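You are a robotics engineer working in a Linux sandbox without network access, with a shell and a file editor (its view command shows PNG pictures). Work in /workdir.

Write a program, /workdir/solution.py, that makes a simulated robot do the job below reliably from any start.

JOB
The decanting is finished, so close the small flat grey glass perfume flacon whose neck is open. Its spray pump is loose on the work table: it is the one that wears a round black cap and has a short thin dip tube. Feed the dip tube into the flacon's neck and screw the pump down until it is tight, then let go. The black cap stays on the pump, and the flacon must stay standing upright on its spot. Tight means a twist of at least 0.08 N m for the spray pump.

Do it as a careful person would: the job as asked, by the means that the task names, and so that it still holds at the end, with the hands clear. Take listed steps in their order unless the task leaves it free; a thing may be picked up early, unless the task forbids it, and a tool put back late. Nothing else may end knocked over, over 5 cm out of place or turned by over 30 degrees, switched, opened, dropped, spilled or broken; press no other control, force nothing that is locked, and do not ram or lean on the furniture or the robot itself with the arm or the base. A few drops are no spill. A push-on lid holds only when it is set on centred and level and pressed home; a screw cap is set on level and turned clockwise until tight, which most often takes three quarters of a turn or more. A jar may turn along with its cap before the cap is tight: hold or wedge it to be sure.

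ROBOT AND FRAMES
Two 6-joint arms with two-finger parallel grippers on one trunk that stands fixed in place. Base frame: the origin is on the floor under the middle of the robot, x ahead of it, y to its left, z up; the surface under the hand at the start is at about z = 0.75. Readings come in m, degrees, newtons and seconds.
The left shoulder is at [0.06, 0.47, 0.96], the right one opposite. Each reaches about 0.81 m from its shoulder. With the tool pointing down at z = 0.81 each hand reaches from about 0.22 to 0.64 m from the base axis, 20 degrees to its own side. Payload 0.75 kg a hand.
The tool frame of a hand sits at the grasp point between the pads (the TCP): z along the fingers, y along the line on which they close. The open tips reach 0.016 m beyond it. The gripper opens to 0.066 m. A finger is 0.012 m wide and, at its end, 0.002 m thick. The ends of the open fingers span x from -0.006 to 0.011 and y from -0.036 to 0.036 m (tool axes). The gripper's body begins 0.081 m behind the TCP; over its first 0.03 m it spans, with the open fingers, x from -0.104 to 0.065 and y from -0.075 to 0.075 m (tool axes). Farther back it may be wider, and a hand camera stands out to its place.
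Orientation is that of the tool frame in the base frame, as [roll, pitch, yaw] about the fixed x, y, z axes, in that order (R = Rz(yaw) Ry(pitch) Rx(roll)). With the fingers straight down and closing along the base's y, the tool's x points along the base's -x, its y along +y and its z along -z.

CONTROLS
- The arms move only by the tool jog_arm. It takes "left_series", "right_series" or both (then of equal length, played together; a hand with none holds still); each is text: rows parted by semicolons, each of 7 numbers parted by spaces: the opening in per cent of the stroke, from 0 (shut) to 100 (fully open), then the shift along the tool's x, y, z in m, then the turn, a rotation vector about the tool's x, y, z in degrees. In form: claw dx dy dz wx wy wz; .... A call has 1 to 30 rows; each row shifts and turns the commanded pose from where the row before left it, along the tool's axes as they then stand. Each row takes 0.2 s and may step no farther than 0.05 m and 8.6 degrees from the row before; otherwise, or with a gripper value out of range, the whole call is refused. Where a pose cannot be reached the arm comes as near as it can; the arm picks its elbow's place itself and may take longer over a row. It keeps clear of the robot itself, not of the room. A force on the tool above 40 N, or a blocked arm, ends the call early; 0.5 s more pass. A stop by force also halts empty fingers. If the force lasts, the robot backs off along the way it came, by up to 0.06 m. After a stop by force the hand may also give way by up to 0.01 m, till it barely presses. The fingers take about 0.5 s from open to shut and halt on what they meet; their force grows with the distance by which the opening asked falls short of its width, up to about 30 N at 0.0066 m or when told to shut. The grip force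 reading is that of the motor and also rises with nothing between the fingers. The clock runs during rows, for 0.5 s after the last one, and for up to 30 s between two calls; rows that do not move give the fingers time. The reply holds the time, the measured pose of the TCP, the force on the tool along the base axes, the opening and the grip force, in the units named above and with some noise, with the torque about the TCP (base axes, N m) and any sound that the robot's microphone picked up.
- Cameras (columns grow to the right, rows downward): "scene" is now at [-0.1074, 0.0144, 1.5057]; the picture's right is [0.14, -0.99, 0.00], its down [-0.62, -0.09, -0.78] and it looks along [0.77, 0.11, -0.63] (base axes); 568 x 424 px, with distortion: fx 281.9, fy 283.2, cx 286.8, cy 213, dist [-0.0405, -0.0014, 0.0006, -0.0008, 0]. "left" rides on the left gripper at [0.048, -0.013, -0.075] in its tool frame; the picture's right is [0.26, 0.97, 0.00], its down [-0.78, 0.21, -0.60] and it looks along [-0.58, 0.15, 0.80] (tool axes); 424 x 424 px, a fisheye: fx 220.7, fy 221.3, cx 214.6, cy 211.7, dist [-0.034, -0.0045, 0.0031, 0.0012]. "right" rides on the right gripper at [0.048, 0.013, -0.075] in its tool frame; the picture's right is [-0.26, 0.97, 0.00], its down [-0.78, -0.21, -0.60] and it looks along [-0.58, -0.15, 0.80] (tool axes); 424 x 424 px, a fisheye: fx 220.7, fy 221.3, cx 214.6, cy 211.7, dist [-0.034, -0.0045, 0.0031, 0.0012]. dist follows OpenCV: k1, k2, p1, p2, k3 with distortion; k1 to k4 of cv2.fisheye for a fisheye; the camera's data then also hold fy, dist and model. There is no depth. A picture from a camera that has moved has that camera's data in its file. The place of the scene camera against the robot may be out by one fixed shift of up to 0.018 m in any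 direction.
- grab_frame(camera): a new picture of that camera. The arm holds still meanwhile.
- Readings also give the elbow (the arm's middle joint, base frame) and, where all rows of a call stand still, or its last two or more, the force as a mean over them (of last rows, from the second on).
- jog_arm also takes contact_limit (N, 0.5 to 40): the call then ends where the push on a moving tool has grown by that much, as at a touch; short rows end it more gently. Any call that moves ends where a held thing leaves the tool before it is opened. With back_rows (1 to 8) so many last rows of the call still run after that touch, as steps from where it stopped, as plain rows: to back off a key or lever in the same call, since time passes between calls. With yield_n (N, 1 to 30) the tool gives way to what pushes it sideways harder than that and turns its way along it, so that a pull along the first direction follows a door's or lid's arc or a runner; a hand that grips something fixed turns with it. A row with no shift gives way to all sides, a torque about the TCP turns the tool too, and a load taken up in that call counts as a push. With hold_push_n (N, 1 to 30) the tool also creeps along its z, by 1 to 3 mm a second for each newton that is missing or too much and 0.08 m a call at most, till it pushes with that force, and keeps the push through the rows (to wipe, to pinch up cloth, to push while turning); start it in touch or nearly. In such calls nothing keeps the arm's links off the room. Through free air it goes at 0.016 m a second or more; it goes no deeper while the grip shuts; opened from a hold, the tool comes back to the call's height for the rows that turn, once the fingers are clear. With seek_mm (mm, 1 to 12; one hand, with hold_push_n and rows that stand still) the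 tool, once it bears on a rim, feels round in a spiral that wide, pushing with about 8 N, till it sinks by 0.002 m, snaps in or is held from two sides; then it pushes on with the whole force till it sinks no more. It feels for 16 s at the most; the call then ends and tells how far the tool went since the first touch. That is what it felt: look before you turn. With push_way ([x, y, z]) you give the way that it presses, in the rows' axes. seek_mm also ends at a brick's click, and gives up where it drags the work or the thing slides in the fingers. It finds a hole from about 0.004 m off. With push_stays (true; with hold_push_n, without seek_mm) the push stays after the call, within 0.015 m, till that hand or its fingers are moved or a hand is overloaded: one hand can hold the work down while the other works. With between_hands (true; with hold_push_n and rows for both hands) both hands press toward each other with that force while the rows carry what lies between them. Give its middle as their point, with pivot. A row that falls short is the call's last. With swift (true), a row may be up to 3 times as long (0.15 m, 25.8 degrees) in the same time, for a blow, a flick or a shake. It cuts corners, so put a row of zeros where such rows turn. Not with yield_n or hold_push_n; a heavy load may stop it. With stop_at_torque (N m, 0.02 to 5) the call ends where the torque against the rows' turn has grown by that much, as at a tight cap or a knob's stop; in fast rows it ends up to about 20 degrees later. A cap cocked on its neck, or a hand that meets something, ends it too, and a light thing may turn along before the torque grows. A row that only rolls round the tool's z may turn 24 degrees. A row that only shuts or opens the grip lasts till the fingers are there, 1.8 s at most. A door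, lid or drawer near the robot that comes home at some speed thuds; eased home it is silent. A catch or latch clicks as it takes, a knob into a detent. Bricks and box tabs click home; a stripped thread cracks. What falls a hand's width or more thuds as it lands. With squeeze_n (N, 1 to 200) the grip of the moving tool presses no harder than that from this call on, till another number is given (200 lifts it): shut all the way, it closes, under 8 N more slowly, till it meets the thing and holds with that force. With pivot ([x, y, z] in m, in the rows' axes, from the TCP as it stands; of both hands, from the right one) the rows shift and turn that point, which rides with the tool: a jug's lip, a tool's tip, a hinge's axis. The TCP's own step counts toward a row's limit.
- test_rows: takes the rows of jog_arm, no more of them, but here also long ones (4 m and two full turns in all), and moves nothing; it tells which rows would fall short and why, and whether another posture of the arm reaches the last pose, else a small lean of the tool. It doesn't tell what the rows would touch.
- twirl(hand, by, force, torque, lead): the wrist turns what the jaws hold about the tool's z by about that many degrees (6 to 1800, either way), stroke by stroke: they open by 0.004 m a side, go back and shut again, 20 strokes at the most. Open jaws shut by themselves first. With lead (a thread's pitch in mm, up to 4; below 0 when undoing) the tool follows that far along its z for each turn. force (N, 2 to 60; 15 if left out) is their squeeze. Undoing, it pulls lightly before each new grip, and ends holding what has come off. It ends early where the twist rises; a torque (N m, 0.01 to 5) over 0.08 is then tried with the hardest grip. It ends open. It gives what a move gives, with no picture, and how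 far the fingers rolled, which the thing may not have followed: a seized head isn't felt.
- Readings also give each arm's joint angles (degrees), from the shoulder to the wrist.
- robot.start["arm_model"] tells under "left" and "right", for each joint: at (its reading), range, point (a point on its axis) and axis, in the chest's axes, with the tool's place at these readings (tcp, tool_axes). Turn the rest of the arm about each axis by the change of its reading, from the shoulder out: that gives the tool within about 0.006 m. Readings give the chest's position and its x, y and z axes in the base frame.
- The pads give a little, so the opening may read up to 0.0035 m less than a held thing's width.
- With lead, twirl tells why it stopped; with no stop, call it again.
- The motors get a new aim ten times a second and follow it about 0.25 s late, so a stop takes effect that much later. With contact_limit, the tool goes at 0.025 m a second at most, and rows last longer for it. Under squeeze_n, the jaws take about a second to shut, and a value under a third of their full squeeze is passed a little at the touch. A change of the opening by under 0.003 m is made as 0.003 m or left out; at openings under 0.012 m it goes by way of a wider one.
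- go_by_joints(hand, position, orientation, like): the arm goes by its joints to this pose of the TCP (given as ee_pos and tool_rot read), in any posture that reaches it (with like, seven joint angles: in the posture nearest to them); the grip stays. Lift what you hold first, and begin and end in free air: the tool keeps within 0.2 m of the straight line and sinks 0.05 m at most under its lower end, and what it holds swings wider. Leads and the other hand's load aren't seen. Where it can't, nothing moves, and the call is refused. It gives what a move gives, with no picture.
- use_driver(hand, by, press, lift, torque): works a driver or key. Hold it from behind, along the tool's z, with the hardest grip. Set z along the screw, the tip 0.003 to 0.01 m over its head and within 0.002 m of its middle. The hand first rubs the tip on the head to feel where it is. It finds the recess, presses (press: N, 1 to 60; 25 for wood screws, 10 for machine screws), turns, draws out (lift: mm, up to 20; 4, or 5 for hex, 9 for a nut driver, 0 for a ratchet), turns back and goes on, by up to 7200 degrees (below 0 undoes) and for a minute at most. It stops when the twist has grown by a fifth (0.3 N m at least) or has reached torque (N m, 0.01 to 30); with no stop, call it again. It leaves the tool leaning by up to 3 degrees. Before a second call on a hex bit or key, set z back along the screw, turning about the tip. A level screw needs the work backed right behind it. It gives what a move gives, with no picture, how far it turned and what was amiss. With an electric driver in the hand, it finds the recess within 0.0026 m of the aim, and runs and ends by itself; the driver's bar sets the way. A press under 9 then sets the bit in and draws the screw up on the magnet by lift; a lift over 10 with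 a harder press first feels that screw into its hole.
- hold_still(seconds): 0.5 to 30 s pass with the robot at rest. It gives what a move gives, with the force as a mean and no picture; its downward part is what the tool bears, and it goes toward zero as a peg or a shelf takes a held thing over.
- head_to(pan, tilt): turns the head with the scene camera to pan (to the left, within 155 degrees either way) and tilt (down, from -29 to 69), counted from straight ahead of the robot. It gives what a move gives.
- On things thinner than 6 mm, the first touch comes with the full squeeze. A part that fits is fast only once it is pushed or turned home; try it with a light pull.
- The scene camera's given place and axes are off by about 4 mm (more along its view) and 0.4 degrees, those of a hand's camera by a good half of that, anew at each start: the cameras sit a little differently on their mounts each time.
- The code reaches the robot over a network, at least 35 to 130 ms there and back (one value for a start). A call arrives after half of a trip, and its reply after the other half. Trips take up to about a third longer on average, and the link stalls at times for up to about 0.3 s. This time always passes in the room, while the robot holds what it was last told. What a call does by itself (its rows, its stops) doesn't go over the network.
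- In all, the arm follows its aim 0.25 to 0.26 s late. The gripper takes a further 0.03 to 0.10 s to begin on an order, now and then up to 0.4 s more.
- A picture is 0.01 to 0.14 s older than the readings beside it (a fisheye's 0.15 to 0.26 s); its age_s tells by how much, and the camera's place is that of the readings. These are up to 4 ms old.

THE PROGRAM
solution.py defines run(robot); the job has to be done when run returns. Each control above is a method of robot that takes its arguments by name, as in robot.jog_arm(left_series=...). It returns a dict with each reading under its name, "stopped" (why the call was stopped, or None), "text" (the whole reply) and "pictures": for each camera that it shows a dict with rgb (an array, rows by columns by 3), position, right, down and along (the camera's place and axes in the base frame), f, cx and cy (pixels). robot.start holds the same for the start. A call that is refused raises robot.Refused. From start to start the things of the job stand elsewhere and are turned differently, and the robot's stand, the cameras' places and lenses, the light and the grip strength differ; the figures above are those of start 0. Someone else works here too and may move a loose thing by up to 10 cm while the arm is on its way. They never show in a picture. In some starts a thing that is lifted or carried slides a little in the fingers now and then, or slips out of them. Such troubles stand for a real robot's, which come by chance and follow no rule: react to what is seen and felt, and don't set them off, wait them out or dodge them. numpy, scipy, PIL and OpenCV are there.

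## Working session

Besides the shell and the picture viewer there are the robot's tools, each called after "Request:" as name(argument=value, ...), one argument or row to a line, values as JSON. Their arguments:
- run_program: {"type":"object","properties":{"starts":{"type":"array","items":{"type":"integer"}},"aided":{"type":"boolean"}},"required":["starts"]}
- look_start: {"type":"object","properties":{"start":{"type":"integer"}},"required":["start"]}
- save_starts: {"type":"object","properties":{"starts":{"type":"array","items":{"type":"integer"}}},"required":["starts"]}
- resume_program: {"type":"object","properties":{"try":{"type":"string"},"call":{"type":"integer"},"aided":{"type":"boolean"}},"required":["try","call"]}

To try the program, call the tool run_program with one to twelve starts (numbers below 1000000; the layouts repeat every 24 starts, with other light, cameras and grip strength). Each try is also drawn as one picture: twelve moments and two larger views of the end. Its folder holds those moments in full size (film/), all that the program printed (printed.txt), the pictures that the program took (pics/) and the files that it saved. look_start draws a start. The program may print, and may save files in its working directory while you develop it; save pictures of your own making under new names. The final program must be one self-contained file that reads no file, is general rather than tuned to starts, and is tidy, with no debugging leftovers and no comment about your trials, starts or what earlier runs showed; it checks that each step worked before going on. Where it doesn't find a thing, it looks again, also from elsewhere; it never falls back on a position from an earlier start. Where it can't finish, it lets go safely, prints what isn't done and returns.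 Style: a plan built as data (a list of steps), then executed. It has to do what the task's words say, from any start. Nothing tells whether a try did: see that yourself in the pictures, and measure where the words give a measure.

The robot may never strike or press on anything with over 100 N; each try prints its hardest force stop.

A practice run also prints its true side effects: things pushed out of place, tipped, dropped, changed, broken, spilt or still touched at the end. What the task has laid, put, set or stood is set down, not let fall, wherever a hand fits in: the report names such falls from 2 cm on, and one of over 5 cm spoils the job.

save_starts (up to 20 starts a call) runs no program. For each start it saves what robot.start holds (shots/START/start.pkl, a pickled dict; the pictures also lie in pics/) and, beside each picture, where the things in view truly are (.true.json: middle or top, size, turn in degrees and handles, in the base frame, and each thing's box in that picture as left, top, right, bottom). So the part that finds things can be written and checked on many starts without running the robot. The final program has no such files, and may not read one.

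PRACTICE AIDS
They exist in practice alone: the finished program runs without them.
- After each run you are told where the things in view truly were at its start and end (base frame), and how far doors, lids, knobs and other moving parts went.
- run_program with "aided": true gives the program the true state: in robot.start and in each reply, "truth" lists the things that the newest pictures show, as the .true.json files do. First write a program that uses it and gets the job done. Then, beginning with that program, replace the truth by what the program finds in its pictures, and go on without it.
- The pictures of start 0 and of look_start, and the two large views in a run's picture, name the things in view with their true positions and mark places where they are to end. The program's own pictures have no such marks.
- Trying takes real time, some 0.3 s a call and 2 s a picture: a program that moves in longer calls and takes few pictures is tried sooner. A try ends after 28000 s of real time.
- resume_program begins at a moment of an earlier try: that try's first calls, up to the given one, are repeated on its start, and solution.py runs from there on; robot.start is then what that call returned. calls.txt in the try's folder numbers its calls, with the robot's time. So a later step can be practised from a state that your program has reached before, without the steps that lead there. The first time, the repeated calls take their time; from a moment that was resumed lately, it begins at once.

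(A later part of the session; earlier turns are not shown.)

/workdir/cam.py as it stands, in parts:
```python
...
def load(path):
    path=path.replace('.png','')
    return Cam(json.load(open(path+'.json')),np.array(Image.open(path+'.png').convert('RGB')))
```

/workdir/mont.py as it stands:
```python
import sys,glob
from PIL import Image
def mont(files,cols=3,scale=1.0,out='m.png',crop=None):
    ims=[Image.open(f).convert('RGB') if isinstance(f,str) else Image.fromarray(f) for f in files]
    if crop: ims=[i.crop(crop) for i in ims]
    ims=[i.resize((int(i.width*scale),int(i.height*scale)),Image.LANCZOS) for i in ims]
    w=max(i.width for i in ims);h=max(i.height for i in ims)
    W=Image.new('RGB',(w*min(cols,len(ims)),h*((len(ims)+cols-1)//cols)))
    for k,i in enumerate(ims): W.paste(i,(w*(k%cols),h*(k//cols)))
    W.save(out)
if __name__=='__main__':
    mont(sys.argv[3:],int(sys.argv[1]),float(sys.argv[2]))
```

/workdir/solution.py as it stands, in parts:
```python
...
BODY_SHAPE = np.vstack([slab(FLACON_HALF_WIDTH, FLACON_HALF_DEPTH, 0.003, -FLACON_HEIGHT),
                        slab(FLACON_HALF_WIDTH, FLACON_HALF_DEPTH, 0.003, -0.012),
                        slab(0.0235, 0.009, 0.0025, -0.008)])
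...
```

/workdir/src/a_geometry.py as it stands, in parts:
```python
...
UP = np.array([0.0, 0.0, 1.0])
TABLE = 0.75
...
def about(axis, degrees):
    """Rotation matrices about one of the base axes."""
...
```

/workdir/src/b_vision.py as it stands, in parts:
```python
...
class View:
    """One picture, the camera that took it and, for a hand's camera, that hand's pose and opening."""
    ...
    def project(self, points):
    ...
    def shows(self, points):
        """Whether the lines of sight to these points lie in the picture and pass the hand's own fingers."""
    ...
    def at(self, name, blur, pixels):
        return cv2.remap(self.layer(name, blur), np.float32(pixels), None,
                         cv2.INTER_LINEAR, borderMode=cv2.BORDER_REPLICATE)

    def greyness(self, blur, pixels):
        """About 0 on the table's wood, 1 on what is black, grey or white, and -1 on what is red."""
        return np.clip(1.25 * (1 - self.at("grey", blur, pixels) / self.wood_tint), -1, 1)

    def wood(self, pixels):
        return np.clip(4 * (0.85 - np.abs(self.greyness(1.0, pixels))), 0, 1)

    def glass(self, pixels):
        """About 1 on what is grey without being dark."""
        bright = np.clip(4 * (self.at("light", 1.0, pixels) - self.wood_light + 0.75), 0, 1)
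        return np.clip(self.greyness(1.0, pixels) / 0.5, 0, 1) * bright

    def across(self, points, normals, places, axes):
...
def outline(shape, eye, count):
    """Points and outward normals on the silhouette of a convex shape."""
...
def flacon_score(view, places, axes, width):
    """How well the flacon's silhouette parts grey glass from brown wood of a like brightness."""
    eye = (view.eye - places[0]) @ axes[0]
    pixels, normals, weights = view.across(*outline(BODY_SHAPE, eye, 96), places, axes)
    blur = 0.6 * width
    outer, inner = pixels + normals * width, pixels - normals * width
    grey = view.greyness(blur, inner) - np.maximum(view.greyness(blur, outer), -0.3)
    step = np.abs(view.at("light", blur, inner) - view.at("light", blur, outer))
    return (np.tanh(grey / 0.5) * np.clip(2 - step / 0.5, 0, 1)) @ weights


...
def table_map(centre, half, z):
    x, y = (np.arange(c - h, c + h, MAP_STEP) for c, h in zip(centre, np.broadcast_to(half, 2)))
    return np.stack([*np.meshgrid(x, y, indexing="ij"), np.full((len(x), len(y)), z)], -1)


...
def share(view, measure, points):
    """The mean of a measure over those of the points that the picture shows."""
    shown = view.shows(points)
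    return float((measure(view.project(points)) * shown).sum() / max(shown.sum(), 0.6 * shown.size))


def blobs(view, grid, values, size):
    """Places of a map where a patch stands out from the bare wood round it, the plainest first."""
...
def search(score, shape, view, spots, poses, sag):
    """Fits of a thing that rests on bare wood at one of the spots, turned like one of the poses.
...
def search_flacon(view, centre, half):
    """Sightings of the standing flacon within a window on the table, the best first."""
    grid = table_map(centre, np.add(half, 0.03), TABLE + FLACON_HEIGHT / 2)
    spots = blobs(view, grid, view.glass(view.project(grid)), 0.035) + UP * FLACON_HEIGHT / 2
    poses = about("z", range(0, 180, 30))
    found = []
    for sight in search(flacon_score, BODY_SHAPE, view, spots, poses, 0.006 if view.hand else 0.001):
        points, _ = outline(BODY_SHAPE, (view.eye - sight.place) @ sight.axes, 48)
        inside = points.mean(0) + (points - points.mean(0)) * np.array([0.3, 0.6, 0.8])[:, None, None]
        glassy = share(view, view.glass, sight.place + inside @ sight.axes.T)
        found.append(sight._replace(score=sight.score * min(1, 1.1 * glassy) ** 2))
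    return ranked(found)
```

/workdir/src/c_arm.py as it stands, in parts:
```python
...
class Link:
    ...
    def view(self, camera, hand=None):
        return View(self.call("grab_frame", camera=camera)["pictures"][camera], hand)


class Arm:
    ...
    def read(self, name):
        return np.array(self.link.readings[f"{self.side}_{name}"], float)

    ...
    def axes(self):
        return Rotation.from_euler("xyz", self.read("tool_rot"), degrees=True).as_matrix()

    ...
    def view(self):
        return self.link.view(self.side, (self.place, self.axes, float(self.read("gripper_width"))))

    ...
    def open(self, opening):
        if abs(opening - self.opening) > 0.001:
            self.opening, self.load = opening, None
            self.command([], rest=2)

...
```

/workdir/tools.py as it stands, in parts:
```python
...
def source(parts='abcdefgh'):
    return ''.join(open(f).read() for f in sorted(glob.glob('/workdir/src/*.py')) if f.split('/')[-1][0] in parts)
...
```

```bash
cd /workdir; cat src/e_job.py src/h_plan.py; cat dev/aid.py; cat build.sh; cat tools.py
```

```text
# ---------------------------------------------------------------- the job

WORK_CENTRE, WORK_HALF = np.array([0.42, 0.0, TABLE]), (0.23, 0.32)
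COMB = list(product((0.34, 0.49), (0.0, 0.17, -0.17)))
MIDWAY = np.array([0.33, 0.0, TABLE])   # both arms reach here
AROUND = np.arange(0, 360, 10)
FEED_GRIP = (FEED_SLANT, 180, 0)
PUMP_SEEN, FLACON_SEEN = 0.55, 0.25     # the least scores that count as a sighting
PUMP_SURE, FLACON_SURE = 0.7, 0.33


class Job:
    def __init__(self, robot):
        self.link = Link(robot)
        self.arms = [Arm(self.link, side) for side in ("left", "right")]
        self.table = Table(View(robot.start["pictures"]["scene"]))
        self.pump = None        # where the pump lies
        self.feeder = None      # the arm that brings the pump to the neck
        self.surveys = 0

    def other(self, arm):
        return self.arms[arm is self.arms[0]]

    # ---- moving about

    def travel(self, arm, place, axes):
        goal = arm.linkage.joints(place, axes)
        if arm.linkage.slack(goal) < -9:
            raise Setback(f"the {arm.side} arm cannot reach there")
        arm.follow(route(self.table, arm, self.other(arm), goal), pace=0.7 if arm.load else 1.0)

    def park(self, arm):
        toward = 25 * arm.linkage.sign
        place = arm.linkage.shoulder + 0.25 * heading(toward) + 0.07 * UP
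        if length(place - arm.place) > 0.03:
            self.travel(arm, place, leaning(toward, 0))

    def look_at(self, target, distance, slope, aside=None):
        """A picture of a target by a free hand from about this distance and elevation, and that hand.

        With `aside`, the line of sight keeps away from that azimuth."""
        options = []
        for arm in self.arms:
            places, axes, sights = viewpoints(arm, target)
            costs = (self.table.cost(arm, places, axes, FULL_OPENING) + self.backdrop_cost(target, sights)
                     + ((length(sights) - distance) / 0.03) ** 2 + ((elevation(sights) - slope) / 12) ** 2
                     + shortfall(places[:, 2], TABLE + 0.11, 0.005)
                     + np.abs(arm.linkage.joints(places, axes) - arm.joints).max(1) / 100)
            if aside is not None:
                costs += shortfall(np.abs(wrap(azimuth(sights) - aside)), 70, 20)
            best = np.argmin(costs)
            options.append((np.inf if arm.load else costs[best], arm, places[best], axes[best]))
        _, arm, place, axes = options[cheapest([option[0] for option in options], "look at the table")[0]]
        self.park(self.other(arm))
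        arm.open(FULL_OPENING)
        self.travel(arm, place, axes)
        return arm.view(), arm

    # ---- finding the things

    def survey(self):
        """Find the flacon and the pump with the head camera, and make sure of them with a hand's."""
        for arm in self.arms:
            self.park(arm)
        self.link.call("head_to", pan=(0, 10, -10)[self.surveys % 3], tilt=52)
        self.surveys += 1
        views = [self.link.view("scene")]
        self.table = Table(views[0])
        self.table.flacon = self.locate(search_flacon, views, FLACON_SURE, "the flacon")
        self.pump = self.locate(search_pump, views, PUMP_SURE, "the pump")

    def locate(self, search, views, sure, name):
        """Follow the head camera's leads, and then comb the table, until a hand's picture shows the thing."""
        leads = [lead.place for lead in search(views[0], WORK_CENTRE, WORK_HALF)[:3] if lead.score > 0.15]
        best = ranked([search(view, WORK_CENTRE, WORK_HALF)[0] for view in views[1:]])[0]
        for lead in leads + COMB:
            if best.score > sure:
                break
            views.append(self.look_at(np.r_[lead[:2], TABLE + 0.02], 0.2, 70)[0])
            best = search(views[-1], WORK_CENTRE, WORK_HALF)[0]
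        if best.score <= sure:
            raise Setback(f"{name} is not to be seen on the table")
        return best

    def sight_pump(self, view):
        """Find the lying pump in a close picture, near where it was or farther off."""
        for half in (0.05, 0.14):
            sight = search_pump(view, self.pump.place, half)[0]
            if sight.score > PUMP_SURE:
                self.pump = refine(pump_score, view, sight, 0.004, 2)
                return
        raise Setback("the pump is not where it was seen")

    def sight_flacon(self, view, guess):
        """Find the flacon in a close picture, near where it was or farther off."""
        for half in (0.04, 0.13):
            sight = search_flacon(view, guess.place, half)[0]
            if sight.score > FLACON_SEEN:
                return refine(flacon_score, view, sight, 0.004, 2)
        return None

    # ---- picking up and laying down

    def lying(self):
        """The lying pump's place and the azimuth of its tube."""
        return self.pump.place, azimuth(self.pump.axes[:, 2])

    def grip_cost(self, arm, cap, tube, slant, spin, roll):
        level = cap * [1, 1, 0] + (TABLE + CAP_RADIUS) * UP
        return self.table.cost(arm, *grip_pose(level, tube, slant, spin, roll), PICK_OPENING, HOVER) + (roll / 10) ** 2

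    def feed_costs(self, arm, towards):
        mouth = self.table.flacon.place * [1, 1, 0] + (TABLE + FLACON_HEIGHT) * UP
        return (self.table.cost(arm, *feed_pose(mouth, towards, SEATED), 0, 0.08, flacon=False)
                + self.backdrop_cost(mouth, heading(towards) - 0.6 * UP))

    def backdrop_cost(self, target, sights):
        """How poorly a thing would stand out from what lies behind it along these lines of sight."""
        behind = target + sights * ((target[2] - TABLE) / np.maximum(-sights[..., 2:], 0.01))
        return dazzle(sights) + np.minimum(shortfall(self.table.room(behind), 0.03, 0.025), 3)

    def plan_feed_grip(self):
        """The arm and grip that take the pump as it lies so that it can be stood upright over the neck."""
        costs = [self.grip_cost(arm, *self.lying(), *FEED_GRIP) + self.feed_costs(arm, AROUND).min()
                 for arm in self.arms]
        return min(costs), self.arms[np.argmin(costs)], FEED_GRIP

    def staging_spots(self):
        """Places and azimuths at which the pump would lie well for the feeding grip, with their costs."""
        x, y, tubes = choices(np.arange(0.27, 0.48, 0.03), np.arange(-0.24, 0.25, 0.03), range(0, 360, 15))
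        spots = np.column_stack([x, y, np.full_like(x, TABLE + CAP_RADIUS)])
        costs = np.min([np.maximum(*(self.grip_cost(arm, spots, tubes + off, *FEED_GRIP) for off in (-10, 10)))
                        + self.feed_costs(arm, AROUND).min() for arm in self.arms], 0)
        costs = np.minimum(costs, 25 + 100 * length(spots - MIDWAY))
        for point in (spots, spots + TUBE_END * heading(tubes), spots - 0.1 * heading(tubes)):
            costs += shortfall(self.table.from_flacon(point), 0.07, 0.02)
        costs += shortfall(self.table.room(spots), 0.07, 0.02) + length(spots - self.pump.place) / 0.3
        few = np.argsort(costs)[:600]
        return spots[few], tubes[few], costs[few]

    def plan_carry(self):
        """The arm and grip that can take the pump as it lies and lay it on a good staging spot."""
        spots, tubes, costs = self.staging_spots()
        grips = choices(range(-50, 41, 5), (0, 180), (-16, -8, 0, 8, 16))
        plans = []
        for arm in self.arms:
            picks = self.grip_cost(arm, *self.lying(), *grips) + (grips[0] / 30) ** 2
            for k in np.argsort(picks)[:12]:
                onward = (costs + self.grip_cost(arm, spots, tubes, *grips[:, k])).min()
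                plans.append((picks[k] + onward, arm, tuple(grips[:, k])))
        return min(plans, key=lambda plan: plan[0])

    def pick_up(self, planner):
        """Hover over the pump, plan anew by what the hand sees, go down on the cap and lift it."""
        plan = planner()
        for _ in range(4):
            cost, arm, grip = plan
            cheapest([cost], "take the pump")
            self.park(self.other(arm))
            arm.open(FULL_OPENING)
            place, axes = grip_pose(*self.lying(), *grip)
            self.travel(arm, place * [1, 1, 0] + (TABLE + 0.018 + HOVER) * UP, axes)
            view, before = arm.view(), self.pump
            self.sight_pump(view)
            flacon = search_flacon(view, self.pump.place, 0.12)[0]
            if flacon.score > FLACON_SURE:
                self.table.flacon = flacon
            near = length((self.pump.place - before.place)[:2]) < 0.03 and abs(wrap(self.lying()[1] - azimuth(before.axes[:, 2]))) < 20
            plan = planner()
            if near and self.grip_cost(arm, *self.lying(), *grip) < min(cost, plan[0]) + 3:
                break
        else:
            raise Setback("the hand does not come to rest over the pump")
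        arm.open(PICK_OPENING)
        for height, within, doubt in ((0.06, None, None), (0.025, 0.002, 0.005), (0.003, 0.001, 0.003)):
            place, axes = grip_pose(*self.lying(), *grip)
            arm.move(place + height * UP, axes, within, free=height > 0.01)
            if doubt:
                self.pump = refine(pump_score, arm.view(), self.pump, doubt, 2)
                if self.pump.score < PUMP_SEEN:
                    raise Setback("the pump is no longer under the hand")
        place, axes = grip_pose(*self.lying(), *grip)
        arm.move(place, axes, free=False)
        load = arm.in_tool(self.pump)
        arm.shut(25)
        if not arm.holds_cap():
            raise Setback("the fingers missed the cap")
        arm.load = Sight(load.place * [1, 0, 1], frame(load.axes[:, 2] * [1, 0, 1], np.array([0, 1.0, 0])), load.score)
        arm.move(arm.place + HOVER * UP)
        self.check_load(arm, arm.view())
        return arm, grip

    def check_load(self, arm, view, shown=TUBE_END):
        """See that the pump is still in the fingers, and how it sits there."""
        if not arm.holds_cap():
            raise Setback("the pump has slipped out of the fingers")
        score = partial(pump_score, shown=shown)
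        sight = max((refine(score, view, arm.held, *doubt) for doubt in ((0.001, 1.5), (0.003, 6))),
                    key=lambda sight: sight.score)
        arm.load = arm.in_tool(sight)

    def lay_down(self, arm, spot, axes):
        """Set the held pump down with its cap on a spot and leave it there."""
        place = spot - axes @ arm.load.place
        self.travel(arm, place + HOVER * UP, axes)
        if not arm.holds_cap():
            raise Setback("the pump has slipped out of the fingers")
        arm.move(place + 0.008 * UP, axes)
        arm.lower(0.018, 0.0025)
        self.pump = arm.held
        arm.open(2 * CAP_RADIUS + 0.006)
        arm.open(PICK_OPENING)
        arm.move(arm.place + HOVER * UP)
        self.sight_pump(arm.view())

    def stage_pump(self):
        """Lay the pump anew until one of the arms can take it with the feeding grip."""
        for _ in range(3):
            if self.plan_feed_grip()[0] < 8:
                return
            arm, grip = self.pick_up(self.plan_carry)
            spots, tubes, costs = self.staging_spots()
            best = cheapest(costs + self.grip_cost(arm, spots, tubes, *grip), "lay the pump down")
            self.lay_down(arm, spots[best], grip_pose(spots[best], tubes[best], *grip)[1])
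        raise Setback("the pump does not come to lie within reach")

    def take_pump(self):
        self.feeder, _ = self.pick_up(self.plan_feed_grip)

    # ---- feeding the tube into the neck

    def plan_feed(self):
        """The azimuth from which the feeder comes, and a pose from which the other hand watches across it."""
        arm, watcher = self.feeder, self.other(self.feeder)
        mouth = self.table.flacon.place * [1, 1, 0] + (TABLE + FLACON_HEIGHT) * UP
        places, axes, sights = viewpoints(watcher, mouth + 0.005 * UP)
        views = (self.table.cost(watcher, places, axes, FULL_OPENING) + self.backdrop_cost(mouth + 0.02 * UP, sights)
                 + (length(sights) / 0.12) ** 2 + ((elevation(sights) - 35) / 10) ** 2)
        few = np.argsort(views)[:200]
        cover = balls(watcher, watcher.linkage.joints(places[few], axes[few]), FULL_OPENING)
        lines = mouth - sights[few, None] * np.linspace(0.3, 1, 8)[:, None], np.full(8, 0.012)
        costs = self.feed_costs(arm, AROUND)[:, None] + views[few]
        for row, toward in zip(costs, AROUND):
            row += ((1 - np.abs(np.sin(np.radians(azimuth(sights[few]) - toward)))) / 0.15) ** 2
            own = [balls(arm, arm.linkage.joints(*feed_pose(mouth, toward, h)), 0) for h in (SEATED, 0.05, 0.09)]
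            gap = np.min([gap_between(cover, each) for each in own], 0)
            row += np.where(gap > 0.01, shortfall(gap, 0.035, 0.01), np.inf)
            row += shortfall(gap_between(lines, own[1]), 0.005, 0.005)
        i, k = cheapest(costs, "feed the tube and watch it")
        return AROUND[i], places[few[k]], axes[few[k]]

    def upright(self, toward):
        """Tool axes that hold the pump, as it sits in the fingers, with its tube straight down."""
        axes = feed_pose(np.zeros(3), toward, 0)[1]
        tube = axes @ self.feeder.load.axes[:, 2]
        return turn(np.degrees(np.cross(tube, -UP))) @ axes

    def come_over_neck(self):
        """Hold the pump upright over the flacon, with the other hand's camera looking on."""
        arm, watcher = self.feeder, self.other(self.feeder)
        for _ in range(3):
            toward, *watching = self.plan_feed()
            axes, before = self.upright(toward), self.table.flacon
            over = before.place * [1, 1, 0] + (TABLE + FLACON_HEIGHT + TUBE_END + 0.035) * UP
            self.travel(arm, over - axes @ arm.load.place - 0.015 * heading(toward), axes)
            view = arm.view()
            self.check_load(arm, view)
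            flacon = self.sight_flacon(view, before)
            if flacon is None:
                raise Setback("the flacon is not where it was seen")
            self.table.flacon = flacon
            if length((flacon.place - before.place)[:2]) < 0.03:
                break
        self.travel(watcher, *watching)
        self.watched = self.sight_flacon(watcher.view(), flacon)
        self.feed_axes = self.upright(toward)
        arm.move(flacon.place + (TUBE_END + 0.016) * UP - self.feed_axes @ arm.load.place, self.feed_axes, 0.002)

    def mouth_from_cap(self, doubt, shown):
        """Where the mouth lies from the pump, by the pictures of both hands.

        Gives a function of the station along the pump's axis. Each camera counts across its line of sight."""
        arm, watcher = self.feeder, self.other(self.feeder)
        view = arm.view()
        self.check_load(arm, view, shown)
        self.table.flacon = refine(flacon_score, view, self.table.flacon, doubt, 1.5)
        sightings = [(view.eye, arm.held, self.table.flacon, 0.003)]
        if self.watched:
            view = watcher.view()
            self.watched = refine(flacon_score, view, self.watched, 0.001, 1)
            guess = arm.held._replace(place=arm.held.place + self.watched.place - self.table.flacon.place)
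            pump = refine(partial(pump_score, shown=shown), view, guess, 0.004, 3)
            sightings.append((view.eye, pump, self.watched, 0.01))

        def offset(station):
            weights, total = 0, 0
            for eye, pump, flacon, depth in sightings:
                along = np.outer(*[unit(flacon.place - eye)] * 2)
                weight = (np.eye(3) - along) / 0.0005 ** 2 + along / depth ** 2
                weights = weights + weight
                total = total + weight @ (flacon.place - pump.place - station * pump.axes[:, 2])
            return np.linalg.solve(weights, total)
        self.sightings = sightings
        return offset

    def feed_tube(self):
        """Steer the tube's tip over the mouth, then the pump's housing, and lower the pump onto the neck."""
        arm = self.feeder
        for attempt in range(6):
            gap = self.mouth_from_cap(0.003 if attempt == 0 else 0.0015, TUBE_END)(TUBE_END)
            if length(gap[:2]) < 0.001 and -gap[2] < 0.009:
                break
            drop = max(-gap[2] - 0.006, 0) if length(gap[:2]) > 0.003 or attempt else max(-gap[2] - 0.009, 0)
            arm.move(arm.place + np.r_[gap[:2], -drop], self.feed_axes, 0.0007)
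        else:
            raise Setback("the tube's tip does not settle over the mouth")
        height = TUBE_END - gap[2]
        for goal in (0.038, 0.027):
            arm.move(arm.place + np.r_[gap[:2], goal - height], self.feed_axes, free=False)
            offset = self.mouth_from_cap(0.0015, goal - 0.003)
            height = -offset(0)[2]
            gap = offset(height)
        arm.move(arm.place + np.r_[gap[:2], -0.002], self.feed_axes, free=False)
        arm.lower(height - SEATED + 0.002)
        height = -self.mouth_from_cap(0.002, 0)(0)[2]
        if height > SEATED + 0.007:
            raise Setback("the pump does not go down into the neck")

    def let_go(self):
        arm = self.feeder
        arm.press(0)
        arm.open(2 * CAP_RADIUS + 0.012)
        arm.move(arm.place + 0.05 * UP - 0.02 * arm.axes[:, 2])


# ---------------------------------------------------------------- the plan

Step = namedtuple("Step", "aim action")

PLAN = [
    Step("find the flacon and its pump", Job.survey),
    Step("lay the pump within reach", Job.stage_pump),
    Step("take the pump by its cap", Job.take_pump),
    Step("hold the pump over the neck", Job.come_over_neck),
    Step("feed the tube into the neck", Job.feed_tube),
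    Step("leave the pump on the neck", Job.let_go),
]


def run(robot):
    job = Job(robot)
    for step in PLAN:
        print(step.aim)
        try:
            step.action(job)
        except Setback as setback:
            print("not done:", setback)
            return


# ======== development wrapper
import pickle, traceback, sys
np.set_printoptions(precision=4, suppress=True, linewidth=170)
LOG = []; STATE = {'n': 0, 'truth': {}, 'time': 0}
NAMES = {'small perfume flacon': 'F', 'round flacon cap': 'C', 'spray pump': 'P'}
def _mm(v): return np.round(np.asarray(v) * 1000, 1)
_call = Link.call
def call(self, control, **a):
    r = _call(self, control, **a); STATE['n'] += 1; STATE['time'] = self.readings.get('time')
    T = {}
    for t in r.get('truth') or []:
        if t['name'] in NAMES:
            k = NAMES[t['name']]
            if k == 'P':
                c = [x for x in r['truth'] if x['name'] == 'round flacon cap']
                if not c or length(np.array(c[0]['centre']) - t['centre']) > 0.035: continue
            T[k] = (np.array(t['centre']), t['yaw'], t['tilt'])
    if control == 'grab_frame':
        STATE['truth'] = T
        for p in r['pictures'].values(): p['n'] = STATE['n']; p['cam'] = a['camera']; p['truth'] = T
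        print('  [%d t=%.0f] %s' % (STATE['n'], STATE['time'], a['camera']), ' '.join('%s%s y%.0f t%.0f' % (k, _mm(v[0]).astype(int), v[1], v[2]) for k, v in sorted(T.items())))
    elif r.get('stopped') or r.get('sound'): print('  [%d] stop' % STATE['n'], r.get('stopped'), r.get('sound'))
    return r
Link.call = call
def _kind(score): return 'flacon' if score is flacon_score else 'pump'
_refine = refine
def refine(score, view, guess, *a, **k):
    s = _refine(score, view, guess, *a, **k); kind = _kind(score); T = view.picture.get('truth', {})
    t = T.get('F' if kind == 'flacon' else 'C'); e = _mm(s.place - t[0] - (0.026 * UP if kind == 'flacon' else 0)) if t else None
    print('      %s %.2f moved %s err %s ax %s' % (kind, s.score, _mm(s.place - guess.place), e, s.axes[:, 2].round(2)))
    LOG.append(dict(op='refine', kind=kind, n=view.picture.get('n'), guess=tuple(guess), args=a, kw=getattr(score, 'keywords', {}), out=tuple(s), step=STATE.get('step')))
    return s
PICS = {}
def _logged(f, kind):
    def g(view, centre, half):
        r = f(view, centre, half); s = r[0]
        print('      search %s %.2f/%.2f %s az %.0f' % (kind, s.score, r[1].score if len(r) > 1 else 0, _mm(s.place), azimuth(s.axes[:, 0 if kind == 'flacon' else 2])))
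        LOG.append(dict(op='search', kind=kind, n=view.picture.get('n'), args=(centre, half), out=tuple(s), step=STATE.get('step')))
        return r
    return g
search_pump, search_flacon = _logged(search_pump, 'pump'), _logged(search_flacon, 'flacon')
_view = View.__init__
def _init(self, picture, hand=None):
    _view(self, picture, hand); picture['hand'] = hand; PICS[picture.get('n', 0)] = picture
View.__init__ = _init
def _trace(cls, name, show):
    f = getattr(cls, name)
    def g(self, *a, **k):
        r = f(self, *a, **k); print('   ', name, show(self, r, *a)); return r
    setattr(cls, name, g)
_trace(Job, 'plan_carry', lambda s, r: (round(r[0], 1), r[1].side, [int(x) for x in r[2]]))
_trace(Job, 'plan_feed_grip', lambda s, r: (round(r[0], 1), r[1].side))
_trace(Job, 'plan_feed', lambda s, r: (r[0], r[1].round(3), r[2][:, 2].round(2), r[2][:, 0].round(2)))
_trace(Arm, 'shut', lambda s, r, f: (s.side, float(s.read('gripper_width')), s.place, s.read('ft_force')))
_trace(Arm, 'lower', lambda s, r, *a: (r, s.place, s.read('ft_force')))
def _gap(s, r, *a):
    T = STATE['truth']; out = 'tip %s cap %s each %s' % (_mm(r(TUBE_END)), _mm(r(0)), [_mm(f.place - p.place - TUBE_END * p.axes[:, 2]) for _, p, f, _ in s.sightings])
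    if len(T) == 3:
        m = T['F'][0] + 0.026 * UP; out += ' TRUE tip %s cap %s' % (_mm(m - T['C'][0] - (T['P'][0] - T['C'][0]) * 47 / 25), _mm(m - T['C'][0]))
    return out
_trace(Job, 'mouth_from_cap', _gap)
def _marked(step):
    def action(job):
        STATE['step'] = step.aim; print('== call', STATE['n'], 't', STATE['time']); return step.action(job)
    return step._replace(action=action)
PLAN[:] = [_marked(s) for s in PLAN]
_run = run
def run(robot):
    out = sys.stdout; sys.stdout = open('debug.txt', 'w')
    try: _run(robot)
    except Exception: traceback.print_exc(file=sys.stdout)
    finally:
        pickle.dump((LOG, PICS), open('log.pkl', 'wb')); sys.stdout.close(); sys.stdout = out
        print(''.join(open('debug.txt').readlines()[-1:])[:200])
#!/bin/bash
cd /workdir; cat src/*.py > solution.py
for f in "$@"; do cat dev/$f.py >> solution.py; done
python -c "import ast;ast.parse(open('solution.py').read())" && wc -l solution.py
import json,pickle,glob,numpy as np,cv2
from PIL import Image
from mont import mont
np.set_printoptions(precision=4,suppress=True,linewidth=170)
def source(parts='abcdefgh'):
    return ''.join(open(f).read() for f in sorted(glob.glob('/workdir/src/*.py')) if f.split('/')[-1][0] in parts)
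def pic(path):
    path=path.replace('.png',''); d=json.load(open(path+'.json')); d['rgb']=np.array(Image.open(path+'.png').convert('RGB')); return d
def shot_truth(i):
    seen={}
    for c in ['scene','left','right']:
        for t in json.load(open(f'/workdir/shots/{i}/pics/000_{c}.true.json'))['things']: seen[t['name']]=t
    return seen
def drawn(ns,view,sight,kind,half=0.05,n=240,layer=None,gamma=1.0):
    "rectified crop round a sighting with the model's outline"
    unit,UP,outline=ns['unit'],ns['UP'],ns['outline']; shape=ns['BODY_SHAPE'] if kind=='flacon' else ns['CAP_SHAPE']
    place,axes=sight[0],sight[1]; P=place+axes@(shape.mean(0)+(0.016*UP if kind=='pump' else 0.008*UP))
    a=unit(P-view.eye); r=unit(np.cross(a,UP)); d=np.cross(a,r); g=np.linspace(-half,half,n)
    G=P+g[None,:,None]*r+g[:,None,None]*d; uv=view.project(G).astype(np.float32)
    if layer: im=np.repeat(np.clip(60+view.greyness(0.8,uv)*190,0,255).astype(np.uint8)[...,None],3,-1)
    else: im=(255*(cv2.remap(view.picture['rgb'],uv[...,0],uv[...,1],cv2.INTER_CUBIC)/255.)**gamma).astype(np.uint8)
    hid=~view.shows(G); im[hid&((np.indices(hid.shape).sum(0)%6)==0)]=(0,90,200)
    extra=ns['ring'](0.00525,0,12) if kind=='flacon' else np.outer([0.014,0.022,0.035,0.047],UP)
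    for Q,col in [(outline(shape,(view.eye-place)@axes,40)[0],(0,255,0)),(extra,(255,0,0))]:
        D=place+Q@axes.T-view.eye; D=D/(D@a)[:,None]*np.linalg.norm(P-view.eye)
        for x,y in zip(D@r,D@d): cv2.circle(im,(int((x+half)/2/half*(n-1)*16),int((y+half)/2/half*(n-1)*16)),14,col,-1,cv2.LINE_AA,4)
    return np.ascontiguousarray(im)
def label(im,t):
    cv2.putText(im,t,(2,12),cv2.FONT_HERSHEY_SIMPLEX,0.42,(0,0,0),3,cv2.LINE_AA); cv2.putText(im,t,(2,12),cv2.FONT_HERSHEY_SIMPLEX,0.42,(255,255,0),1,cv2.LINE_AA); return im
```

```bash
cd /workdir; cat t_search.py; cat t_scene.py; cat mont.py; ls runs | tail -20; nproc; ls
```

```text
from tools import *
import sys
exec(source('ab'))
c=np.array([0.42,0]); h=np.array([0.23,0.32]); ims=[]
for f in sorted(sum([glob.glob(f'runs/{a}*/log.pkl') for a in sys.argv[1:]],[])):
    L,P=pickle.load(open(f,'rb')); Fl=[p['truth']['F'] for p in P.values() if 'F' in p.get('truth',{})][0]
    for n,p in P.items():
        if 'cam' not in p: continue
        if 'hand' not in p and p['cam']!='scene':
            A=np.array([[0.26,-0.78,-0.58],[0.97,0.21,0.15],[0,-0.6,0.8]]); cam=np.array([0.048,-0.013,-0.075])
            if p['cam']=='right': A=np.array([[-0.26,-0.78,-0.58],[0.97,-0.21,-0.15],[0,-0.6,0.8]]); cam[1]*=-1
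            u,_,w=np.linalg.svd(View(p).axes@A.T); R=u@w; p['hand']=(p['position']-R@cam,R,0.066 if n in(6,9,32,34) else 0.036)
        v=View(p,p.get('hand')); T=p['truth']
        F=search_flacon(v,c,h); C=search_pump(v,c,h)
        print(f[5:16],n,p['cam'],'F %.2f/%.2f'%(F[0].score,F[min(1,len(F)-1)].score),((F[0].place-Fl[0]-UP*.026)*1000).round(0),'%.0f'%wrap(azimuth(F[0].axes[:,0])-Fl[1],180),'| C %.2f/%.2f'%(C[0].score,C[min(1,len(C)-1)].score),((C[0].place-T['C'][0])*1000).round(0) if 'C' in T else C[0].place)
        for s in F[:2]:
            if s.score>0.28 or (p['cam']=='scene' and s is F[0]): ims+=[label(drawn(globals(),v,s,'flacon',n=200),'%s %d %.2f'%(f[14:16],n,s.score)),drawn(globals(),v,s,'flacon',n=200,layer=1)]
mont(ims,8,1)
from tools import *
import time
exec(source('ab'))
for i in list(range(24))+list(range(100,120)):
    T=shot_truth(i); v=View(pic(f'shots/{i}/pics/000_scene')); t0=time.time()
    c=np.array([0.42,0]); h=np.array([0.23,0.32])
    P=search_pump(v,c,h); F=search_flacon(v,c,h)
    def rep(S,t,az):
        e=S[0].place-t; other=[s for s in S if length(s.place-S[0].place)>0.02]
        return '%s %4.0f %.2f/%.2f %s'%((e*1000).round(0)[:2],az,S[0].score,other[0].score if other else 0,'BAD' if length(e)>0.03 or abs(az)>25 else '')
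    if 'round flacon cap' not in T or 'small perfume flacon' not in T: continue
    p=T['round flacon cap']; f=T['small perfume flacon']
    print(i,'P',rep(P,np.array(p['centre']),wrap(azimuth(P[0].axes[:,2])-(p['yaw']-90))),'| F',rep(F,np.array(f['centre'])+UP*.026,wrap(azimuth(F[0].axes[:,0])-f['yaw'],180)))
import sys,glob
from PIL import Image
def mont(files,cols=3,scale=1.0,out='m.png',crop=None):
    ims=[Image.open(f).convert('RGB') if isinstance(f,str) else Image.fromarray(f) for f in files]
    if crop: ims=[i.crop(crop) for i in ims]
    ims=[i.resize((int(i.width*scale),int(i.height*scale)),Image.LANCZOS) for i in ims]
    w=max(i.width for i in ims);h=max(i.height for i in ims)
    W=Image.new('RGB',(w*min(cols,len(ims)),h*((len(ims)+cols-1)//cols)))
    for k,i in enumerate(ims): W.paste(i,(w*(k%cols),h*(k//cols)))
    W.save(out)
if __name__=='__main__':
    mont(sys.argv[3:],int(sys.argv[1]),float(sys.argv[2]))
006_start2
007_start10
007_start4
008_start22
009_start22
010_start22
011_start22
012_start22
013_start22
014_start22
015_start22
016_start22
017_start22
018_start1
018_start12
018_start19
020_start25
020_start26
020_start28
020_start31
2
an1.py
an2.py
an3.py
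an4.py
an5.py
an6.py
build.sh
cam.py
dev
lib0.py
m.png
mont.py
pics
runs
shots
solution.py
src
start0
t1.py
t_close.py
t_finger.py
t_plan.py
t_scene.py
t_search.py
t_wood.py
tab.py
tools.py
```

```bash
cd /workdir; cat > t_v.py <<'E'
from tools import *
import sys
exec(source('ab'))
ims=[]
for f in sorted(glob.glob('runs/020*/log.pkl')):
    L,P=pickle.load(open(f,'rb'))
    for n,p in P.items():
        if p.get('cam')=='scene':
            ims.append(p['rgb']); break
mont(ims,2,1.4)
E
python t_v.py; python t_search.py 020 >/dev/null; python t_v.py
```

```text
(no output)
```

View /workdir/m.png

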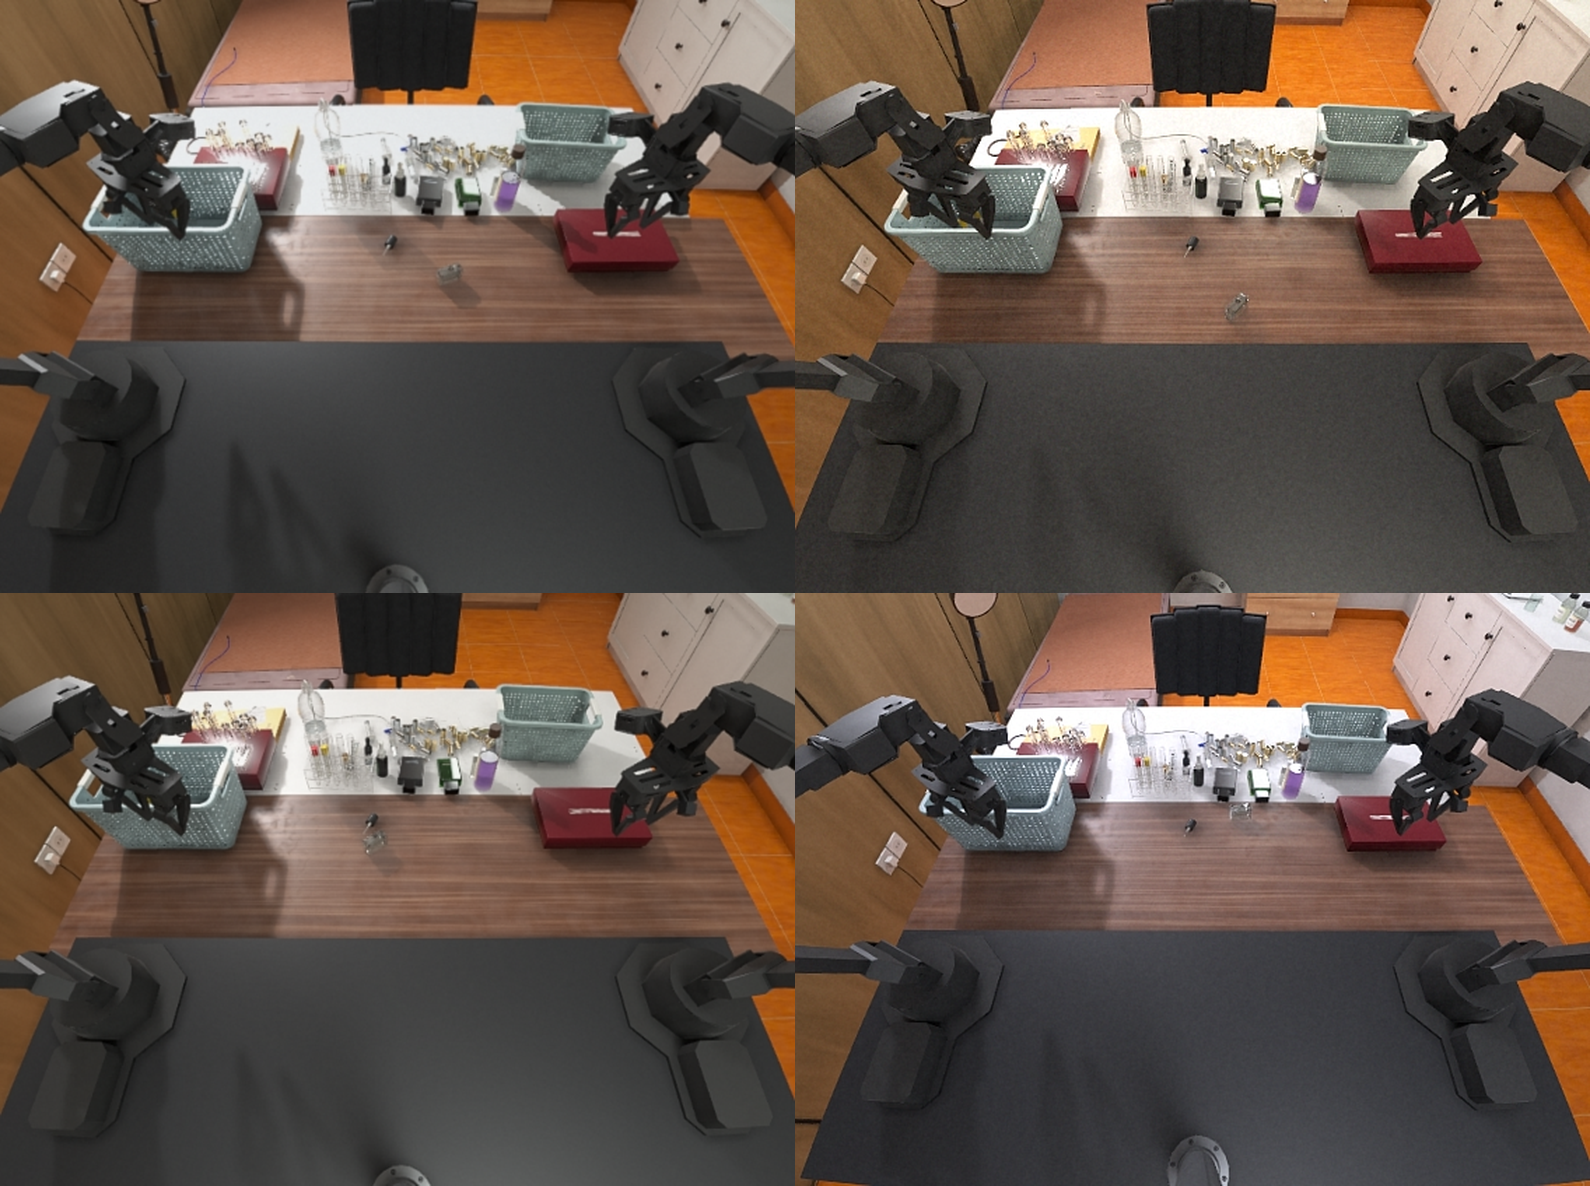

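```bash
cd /workdir; cat > t_v.py <<'E'
from tools import *
import sys
exec(source('ab'))
L,P=pickle.load(open('runs/020_start31/log.pkl','rb'))
p=[p for p in P.values() if p.get('cam')=='scene'][0]; v=View(p); T=p['truth']; print(T)
grid=table_map(np.array([0.42,0]),np.array([0.26,0.35]),TABLE+0.026)
g=v.glass(v.project(grid)); sp=blobs(v,grid,g,0.035); print(sp)
uv=np.float32(v.project(grid))
im=cv2.remap(p['rgb'],uv,None,cv2.INTER_CUBIC)
ims=[im[::-1,::-1].copy()]+[np.uint8(np.repeat(np.clip(x,0,1)[::-1,::-1,None],3,-1)*255) for x in (g,v.greyness(1.0,uv),v.wood(uv))]
mont(ims,2,2)
for s in search(flacon_score,BODY_SHAPE,v,[T['F'][0]+0.026*UP],about('z',range(0,180,30)),0.001): print(s)
E
python t_v.py
```

```text
{'F': (array([ 0.559, -0.114,  0.776]), -80.0, 0)}
[[ 0.514  0.018  0.776]
 [ 0.524 -0.232  0.776]
 [ 0.45   0.348  0.776]
 [ 0.524 -0.128  0.776]
 [ 0.59  -0.208  0.776]]
Sight(place=array([ 0.5642, -0.114 ,  0.8019]), axes=array([[-0.3192, -0.9477,  0.    ],
       [ 0.9477, -0.3192,  0.    ],
       [ 0.    ,  0.    ,  1.    ]]), score=0.31371780786290787)
```

View /workdir/m.png

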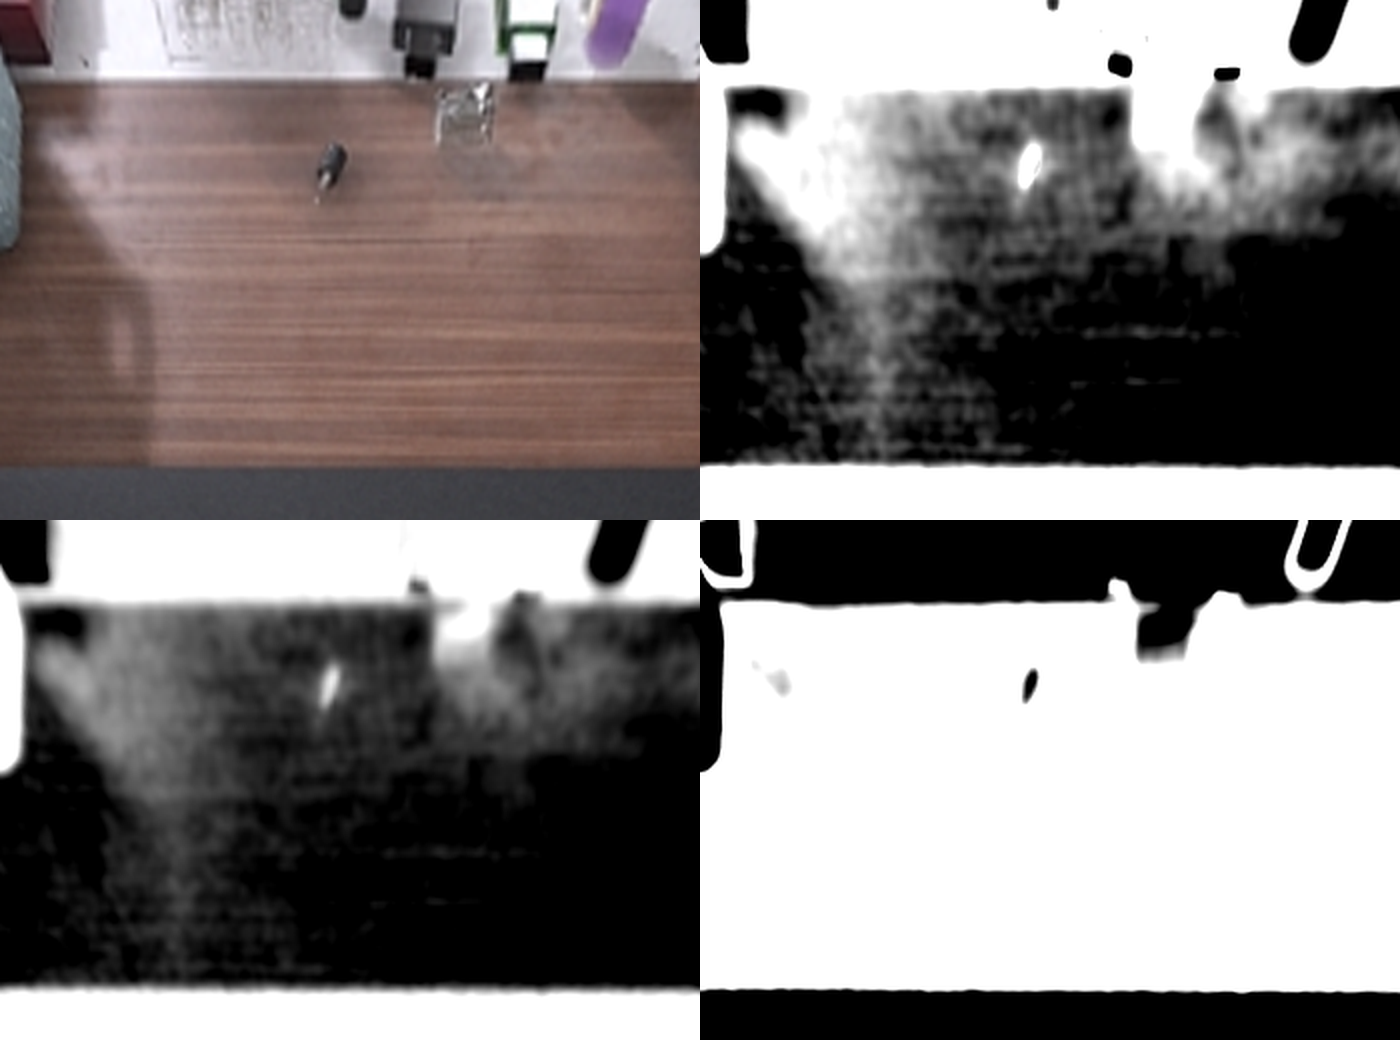

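```bash
cd /workdir; python - <<'E'
import re
s=open('src/b_vision.py').read()
s=s.replace('''    def glass(self, pixels):
        """About 1 on what is grey without being dark."""
        bright = np.clip(4 * (self.at("light", 1.0, pixels) - self.wood_light + 0.75), 0, 1)
        return np.clip(self.greyness(1.0, pixels) / 0.5, 0, 1) * bright
''','''    def glass(self, pixels, wood=0.0, full=1.0):
        """From 0 on wood of the given greyness to 1 on what is greyer by `full` without being dark."""
        bright = np.clip(4 * (self.at("light", 1.0, pixels) - self.wood_light + 0.75), 0, 1)
        return np.clip((self.greyness(1.0, pixels) - wood) / full, 0, 1) * bright
''')
s=s.replace("np.maximum(view.greyness(blur, outer), -0.3)","np.maximum(view.greyness(blur, outer), -0.15)")
s=s.replace('''        points, _ = outline(BODY_SHAPE, (view.eye - sight.place) @ sight.axes, 48)
        inside = points.mean(0) + (points - points.mean(0)) * np.array([0.3, 0.6, 0.8])[:, None, None]
        glassy = share(view, view.glass, sight.place + inside @ sight.axes.T)
        found.append(sight._replace(score=sight.score * min(1, 1.1 * glassy) ** 2))
''','''        points, _ = outline(BODY_SHAPE, (view.eye - sight.place) @ sight.axes, 48)
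        rings = points.mean(0) + (points - points.mean(0)) * np.array([1.3, 0.3, 0.6, 0.8])[:, None, None]
        rings = sight.place + rings @ sight.axes.T
        wood = max(0, np.percentile(view.greyness(1.0, view.project(rings[:1])), 35))
        glassy = share(view, partial(view.glass, wood=wood, full=0.35), rings[1:])
        whole = min(1, 1.3 * view.shows(rings).mean())
        found.append(sight._replace(score=sight.score * min(1, 1.1 * glassy) ** 3 * whole ** 2))
''')
open('src/b_vision.py','w').write(s)
E
python t_search.py 020; python t_scene.py | cut -d'|' -f2 | paste - - 
```

```text
020_start25 4 scene F 0.53/0.11 [ 5.  9. -0.] 6 | C 0.62/0.25 [0.4761 0.026  0.7608]
020_start25 6 left F 0.53/0.26 [ -0. -11.  -3.] 4 | C 0.54/0.35 [-7.  2.  3.]
020_start25 9 left F 0.12/0.01 [ 90. 122. -20.] 61 | C 1.23/0.37 [ -1. -10.   2.]
020_start26 4 scene F 0.60/0.30 [ 1. -9. -0.] -0 | C 1.01/0.32 [0.4726 0.0121 0.7609]
020_start26 6 left F 0.19/0.16 [281. -51.  -1.] -53 | C 1.25/0.26 [ 0. -1. -4.]
020_start28 4 scene F 0.51/0.08 [ 1.  2. -0.] -2 | C 0.77/0.23 [0.5227 0.0718 0.761 ]
020_start28 6 left F 0.46/0.22 [-6. -5. -1.] -5 | C 1.19/0.17 [-1. -3.  2.]
020_start31 4 scene F 0.31/0.16 [ 5.  0. -0.] 9 | C 0.71/0.16 [0.5304 0.0162 0.7608]
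020_start31 6 left F 0.11/0.04 [-27. 220.  -5.] -9 | C 1.20/0.15 [ 5. -2. -3.]
020_start31 10 left F 0.17/0.10 [-44. 198.   3.] -40 | C 1.41/0.16 [ 5. -2. -3.]
020_start31 12 left F 0.11/0.00 [-36. 124.   6.] 54 | C 1.30/0.23 [ 5. -2. -2.]
020_start31 16 left F 0.13/0.05 [-28. 220.  -2.] -7 | C 0.22/0.19 [100. -40. -67.]
020_start31 29 left F 0.26/0.04 [-133. -218.    0.] 30 | C 1.19/0.11 [-2. -4. -7.]
020_start31 32 right F 0.17/0.05 [-101.  139.  -16.] -11 | C 1.12/0.32 [ 7.  3. 10.]
020_start31 34 right F 0.27/0.05 [-102.  139.  -19.] -11 | C 1.08/0.44 [ 6.  3. 11.]
020_start31 38 right F 0.10/0.03 [-102.  135.  -19.] -12 | C 1.11/0.34 [6. 0. 8.]
020_start31 41 right F 0.10/0.09 [-100.  132.  -27.] -24 | C 1.18/0.49 [ 7. -2.  8.]
020_start31 45 right F 0.05/0.05 [ 50. 238.  -4.] -76 | C 0.25/0.17 [-256.  275.  -69.]
020_start31 48 right F 0.06/0.06 [-108.  396.   -8.] -11 | C 0.27/0.23 [-236.  254. -116.]
 F [  7. -10.]   -6 0.60/0.21 	 F [-7. -3.]    1 0.65/0.14 
 F [ 2. 13.]    2 0.64/0.11 	 F [ 6. 11.]   25 0.47/0.22 BAD
 F [ 6. -9.]   -1 0.50/0.19 	 F [ 5. -5.]    2 0.77/0.30 
 F [13.  1.]    1 0.66/0.20 	 F [ 3. 16.]   -1 0.44/0.12 
 F [17. -8.]   -0 0.45/0.17 	 F [12.  6.]   -1 0.74/0.15 
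 F [ 1. -0.]    2 0.61/0.15 	 F [-2. -8.]   -3 0.58/0.23 
 F [10.  4.]   -2 0.64/0.19 	 F [ 7. -5.]    3 0.66/0.30 
 F [-2. 10.]    4 0.69/0.37 	 F [22.  6.]    2 0.51/0.29 
 F [-5. -9.]    2 0.56/0.09 	 F [1. 8.]    4 0.67/0.11 
 F [17. 19.]    1 0.56/0.32 	 F [6. 6.]    0 0.53/0.14 
 F [  1. -13.]    6 0.78/0.22 	 F [-6. -1.]   -2 0.70/0.14 
 F [-10.   1.]   -3 0.44/0.12 	 F [ 1. -4.]   -2 0.44/0.12 
 F [-6. -7.]    1 0.63/0.32 	 F [15.  1.]   -4 0.56/0.16 
 F [8. 1.]   -1 0.58/0.30 	 F [16.  7.]   -3 0.37/0.14 
 F [2. 9.]    4 0.49/0.11 	 F [1. 9.]   -0 0.66/0.17 
 F [4. 7.]   -0 0.45/0.11 	 F [-3. -7.]   -1 0.48/0.20 
 F [ 5. -0.]   -5 0.57/0.12 	 F [-2. -8.]    5 0.70/0.13 
 F [5. 4.]    1 0.70/0.27 	 F [13.  6.]    2 0.63/0.14 
 F [9. 3.]   -4 0.62/0.10 	 F [13.  8.]    2 0.68/0.09 
 F [10. 14.]    1 0.47/0.43 	 F [16. -3.]   -0 0.68/0.14 
 F [3. 1.]   -1 0.69/0.34 	 F [ 3. -5.]    3 0.57/0.22 
 F [-26.   7.]   16 0.42/0.11 	
```

```bash
cd /workdir; sed -i 's/PUMP_SURE, FLACON_SURE = 0.7, 0.33/PUMP_SURE, FLACON_SURE = 0.7, 0.35/' src/e_job.py; ./build.sh aid
```

```text
1168 solution.py
```

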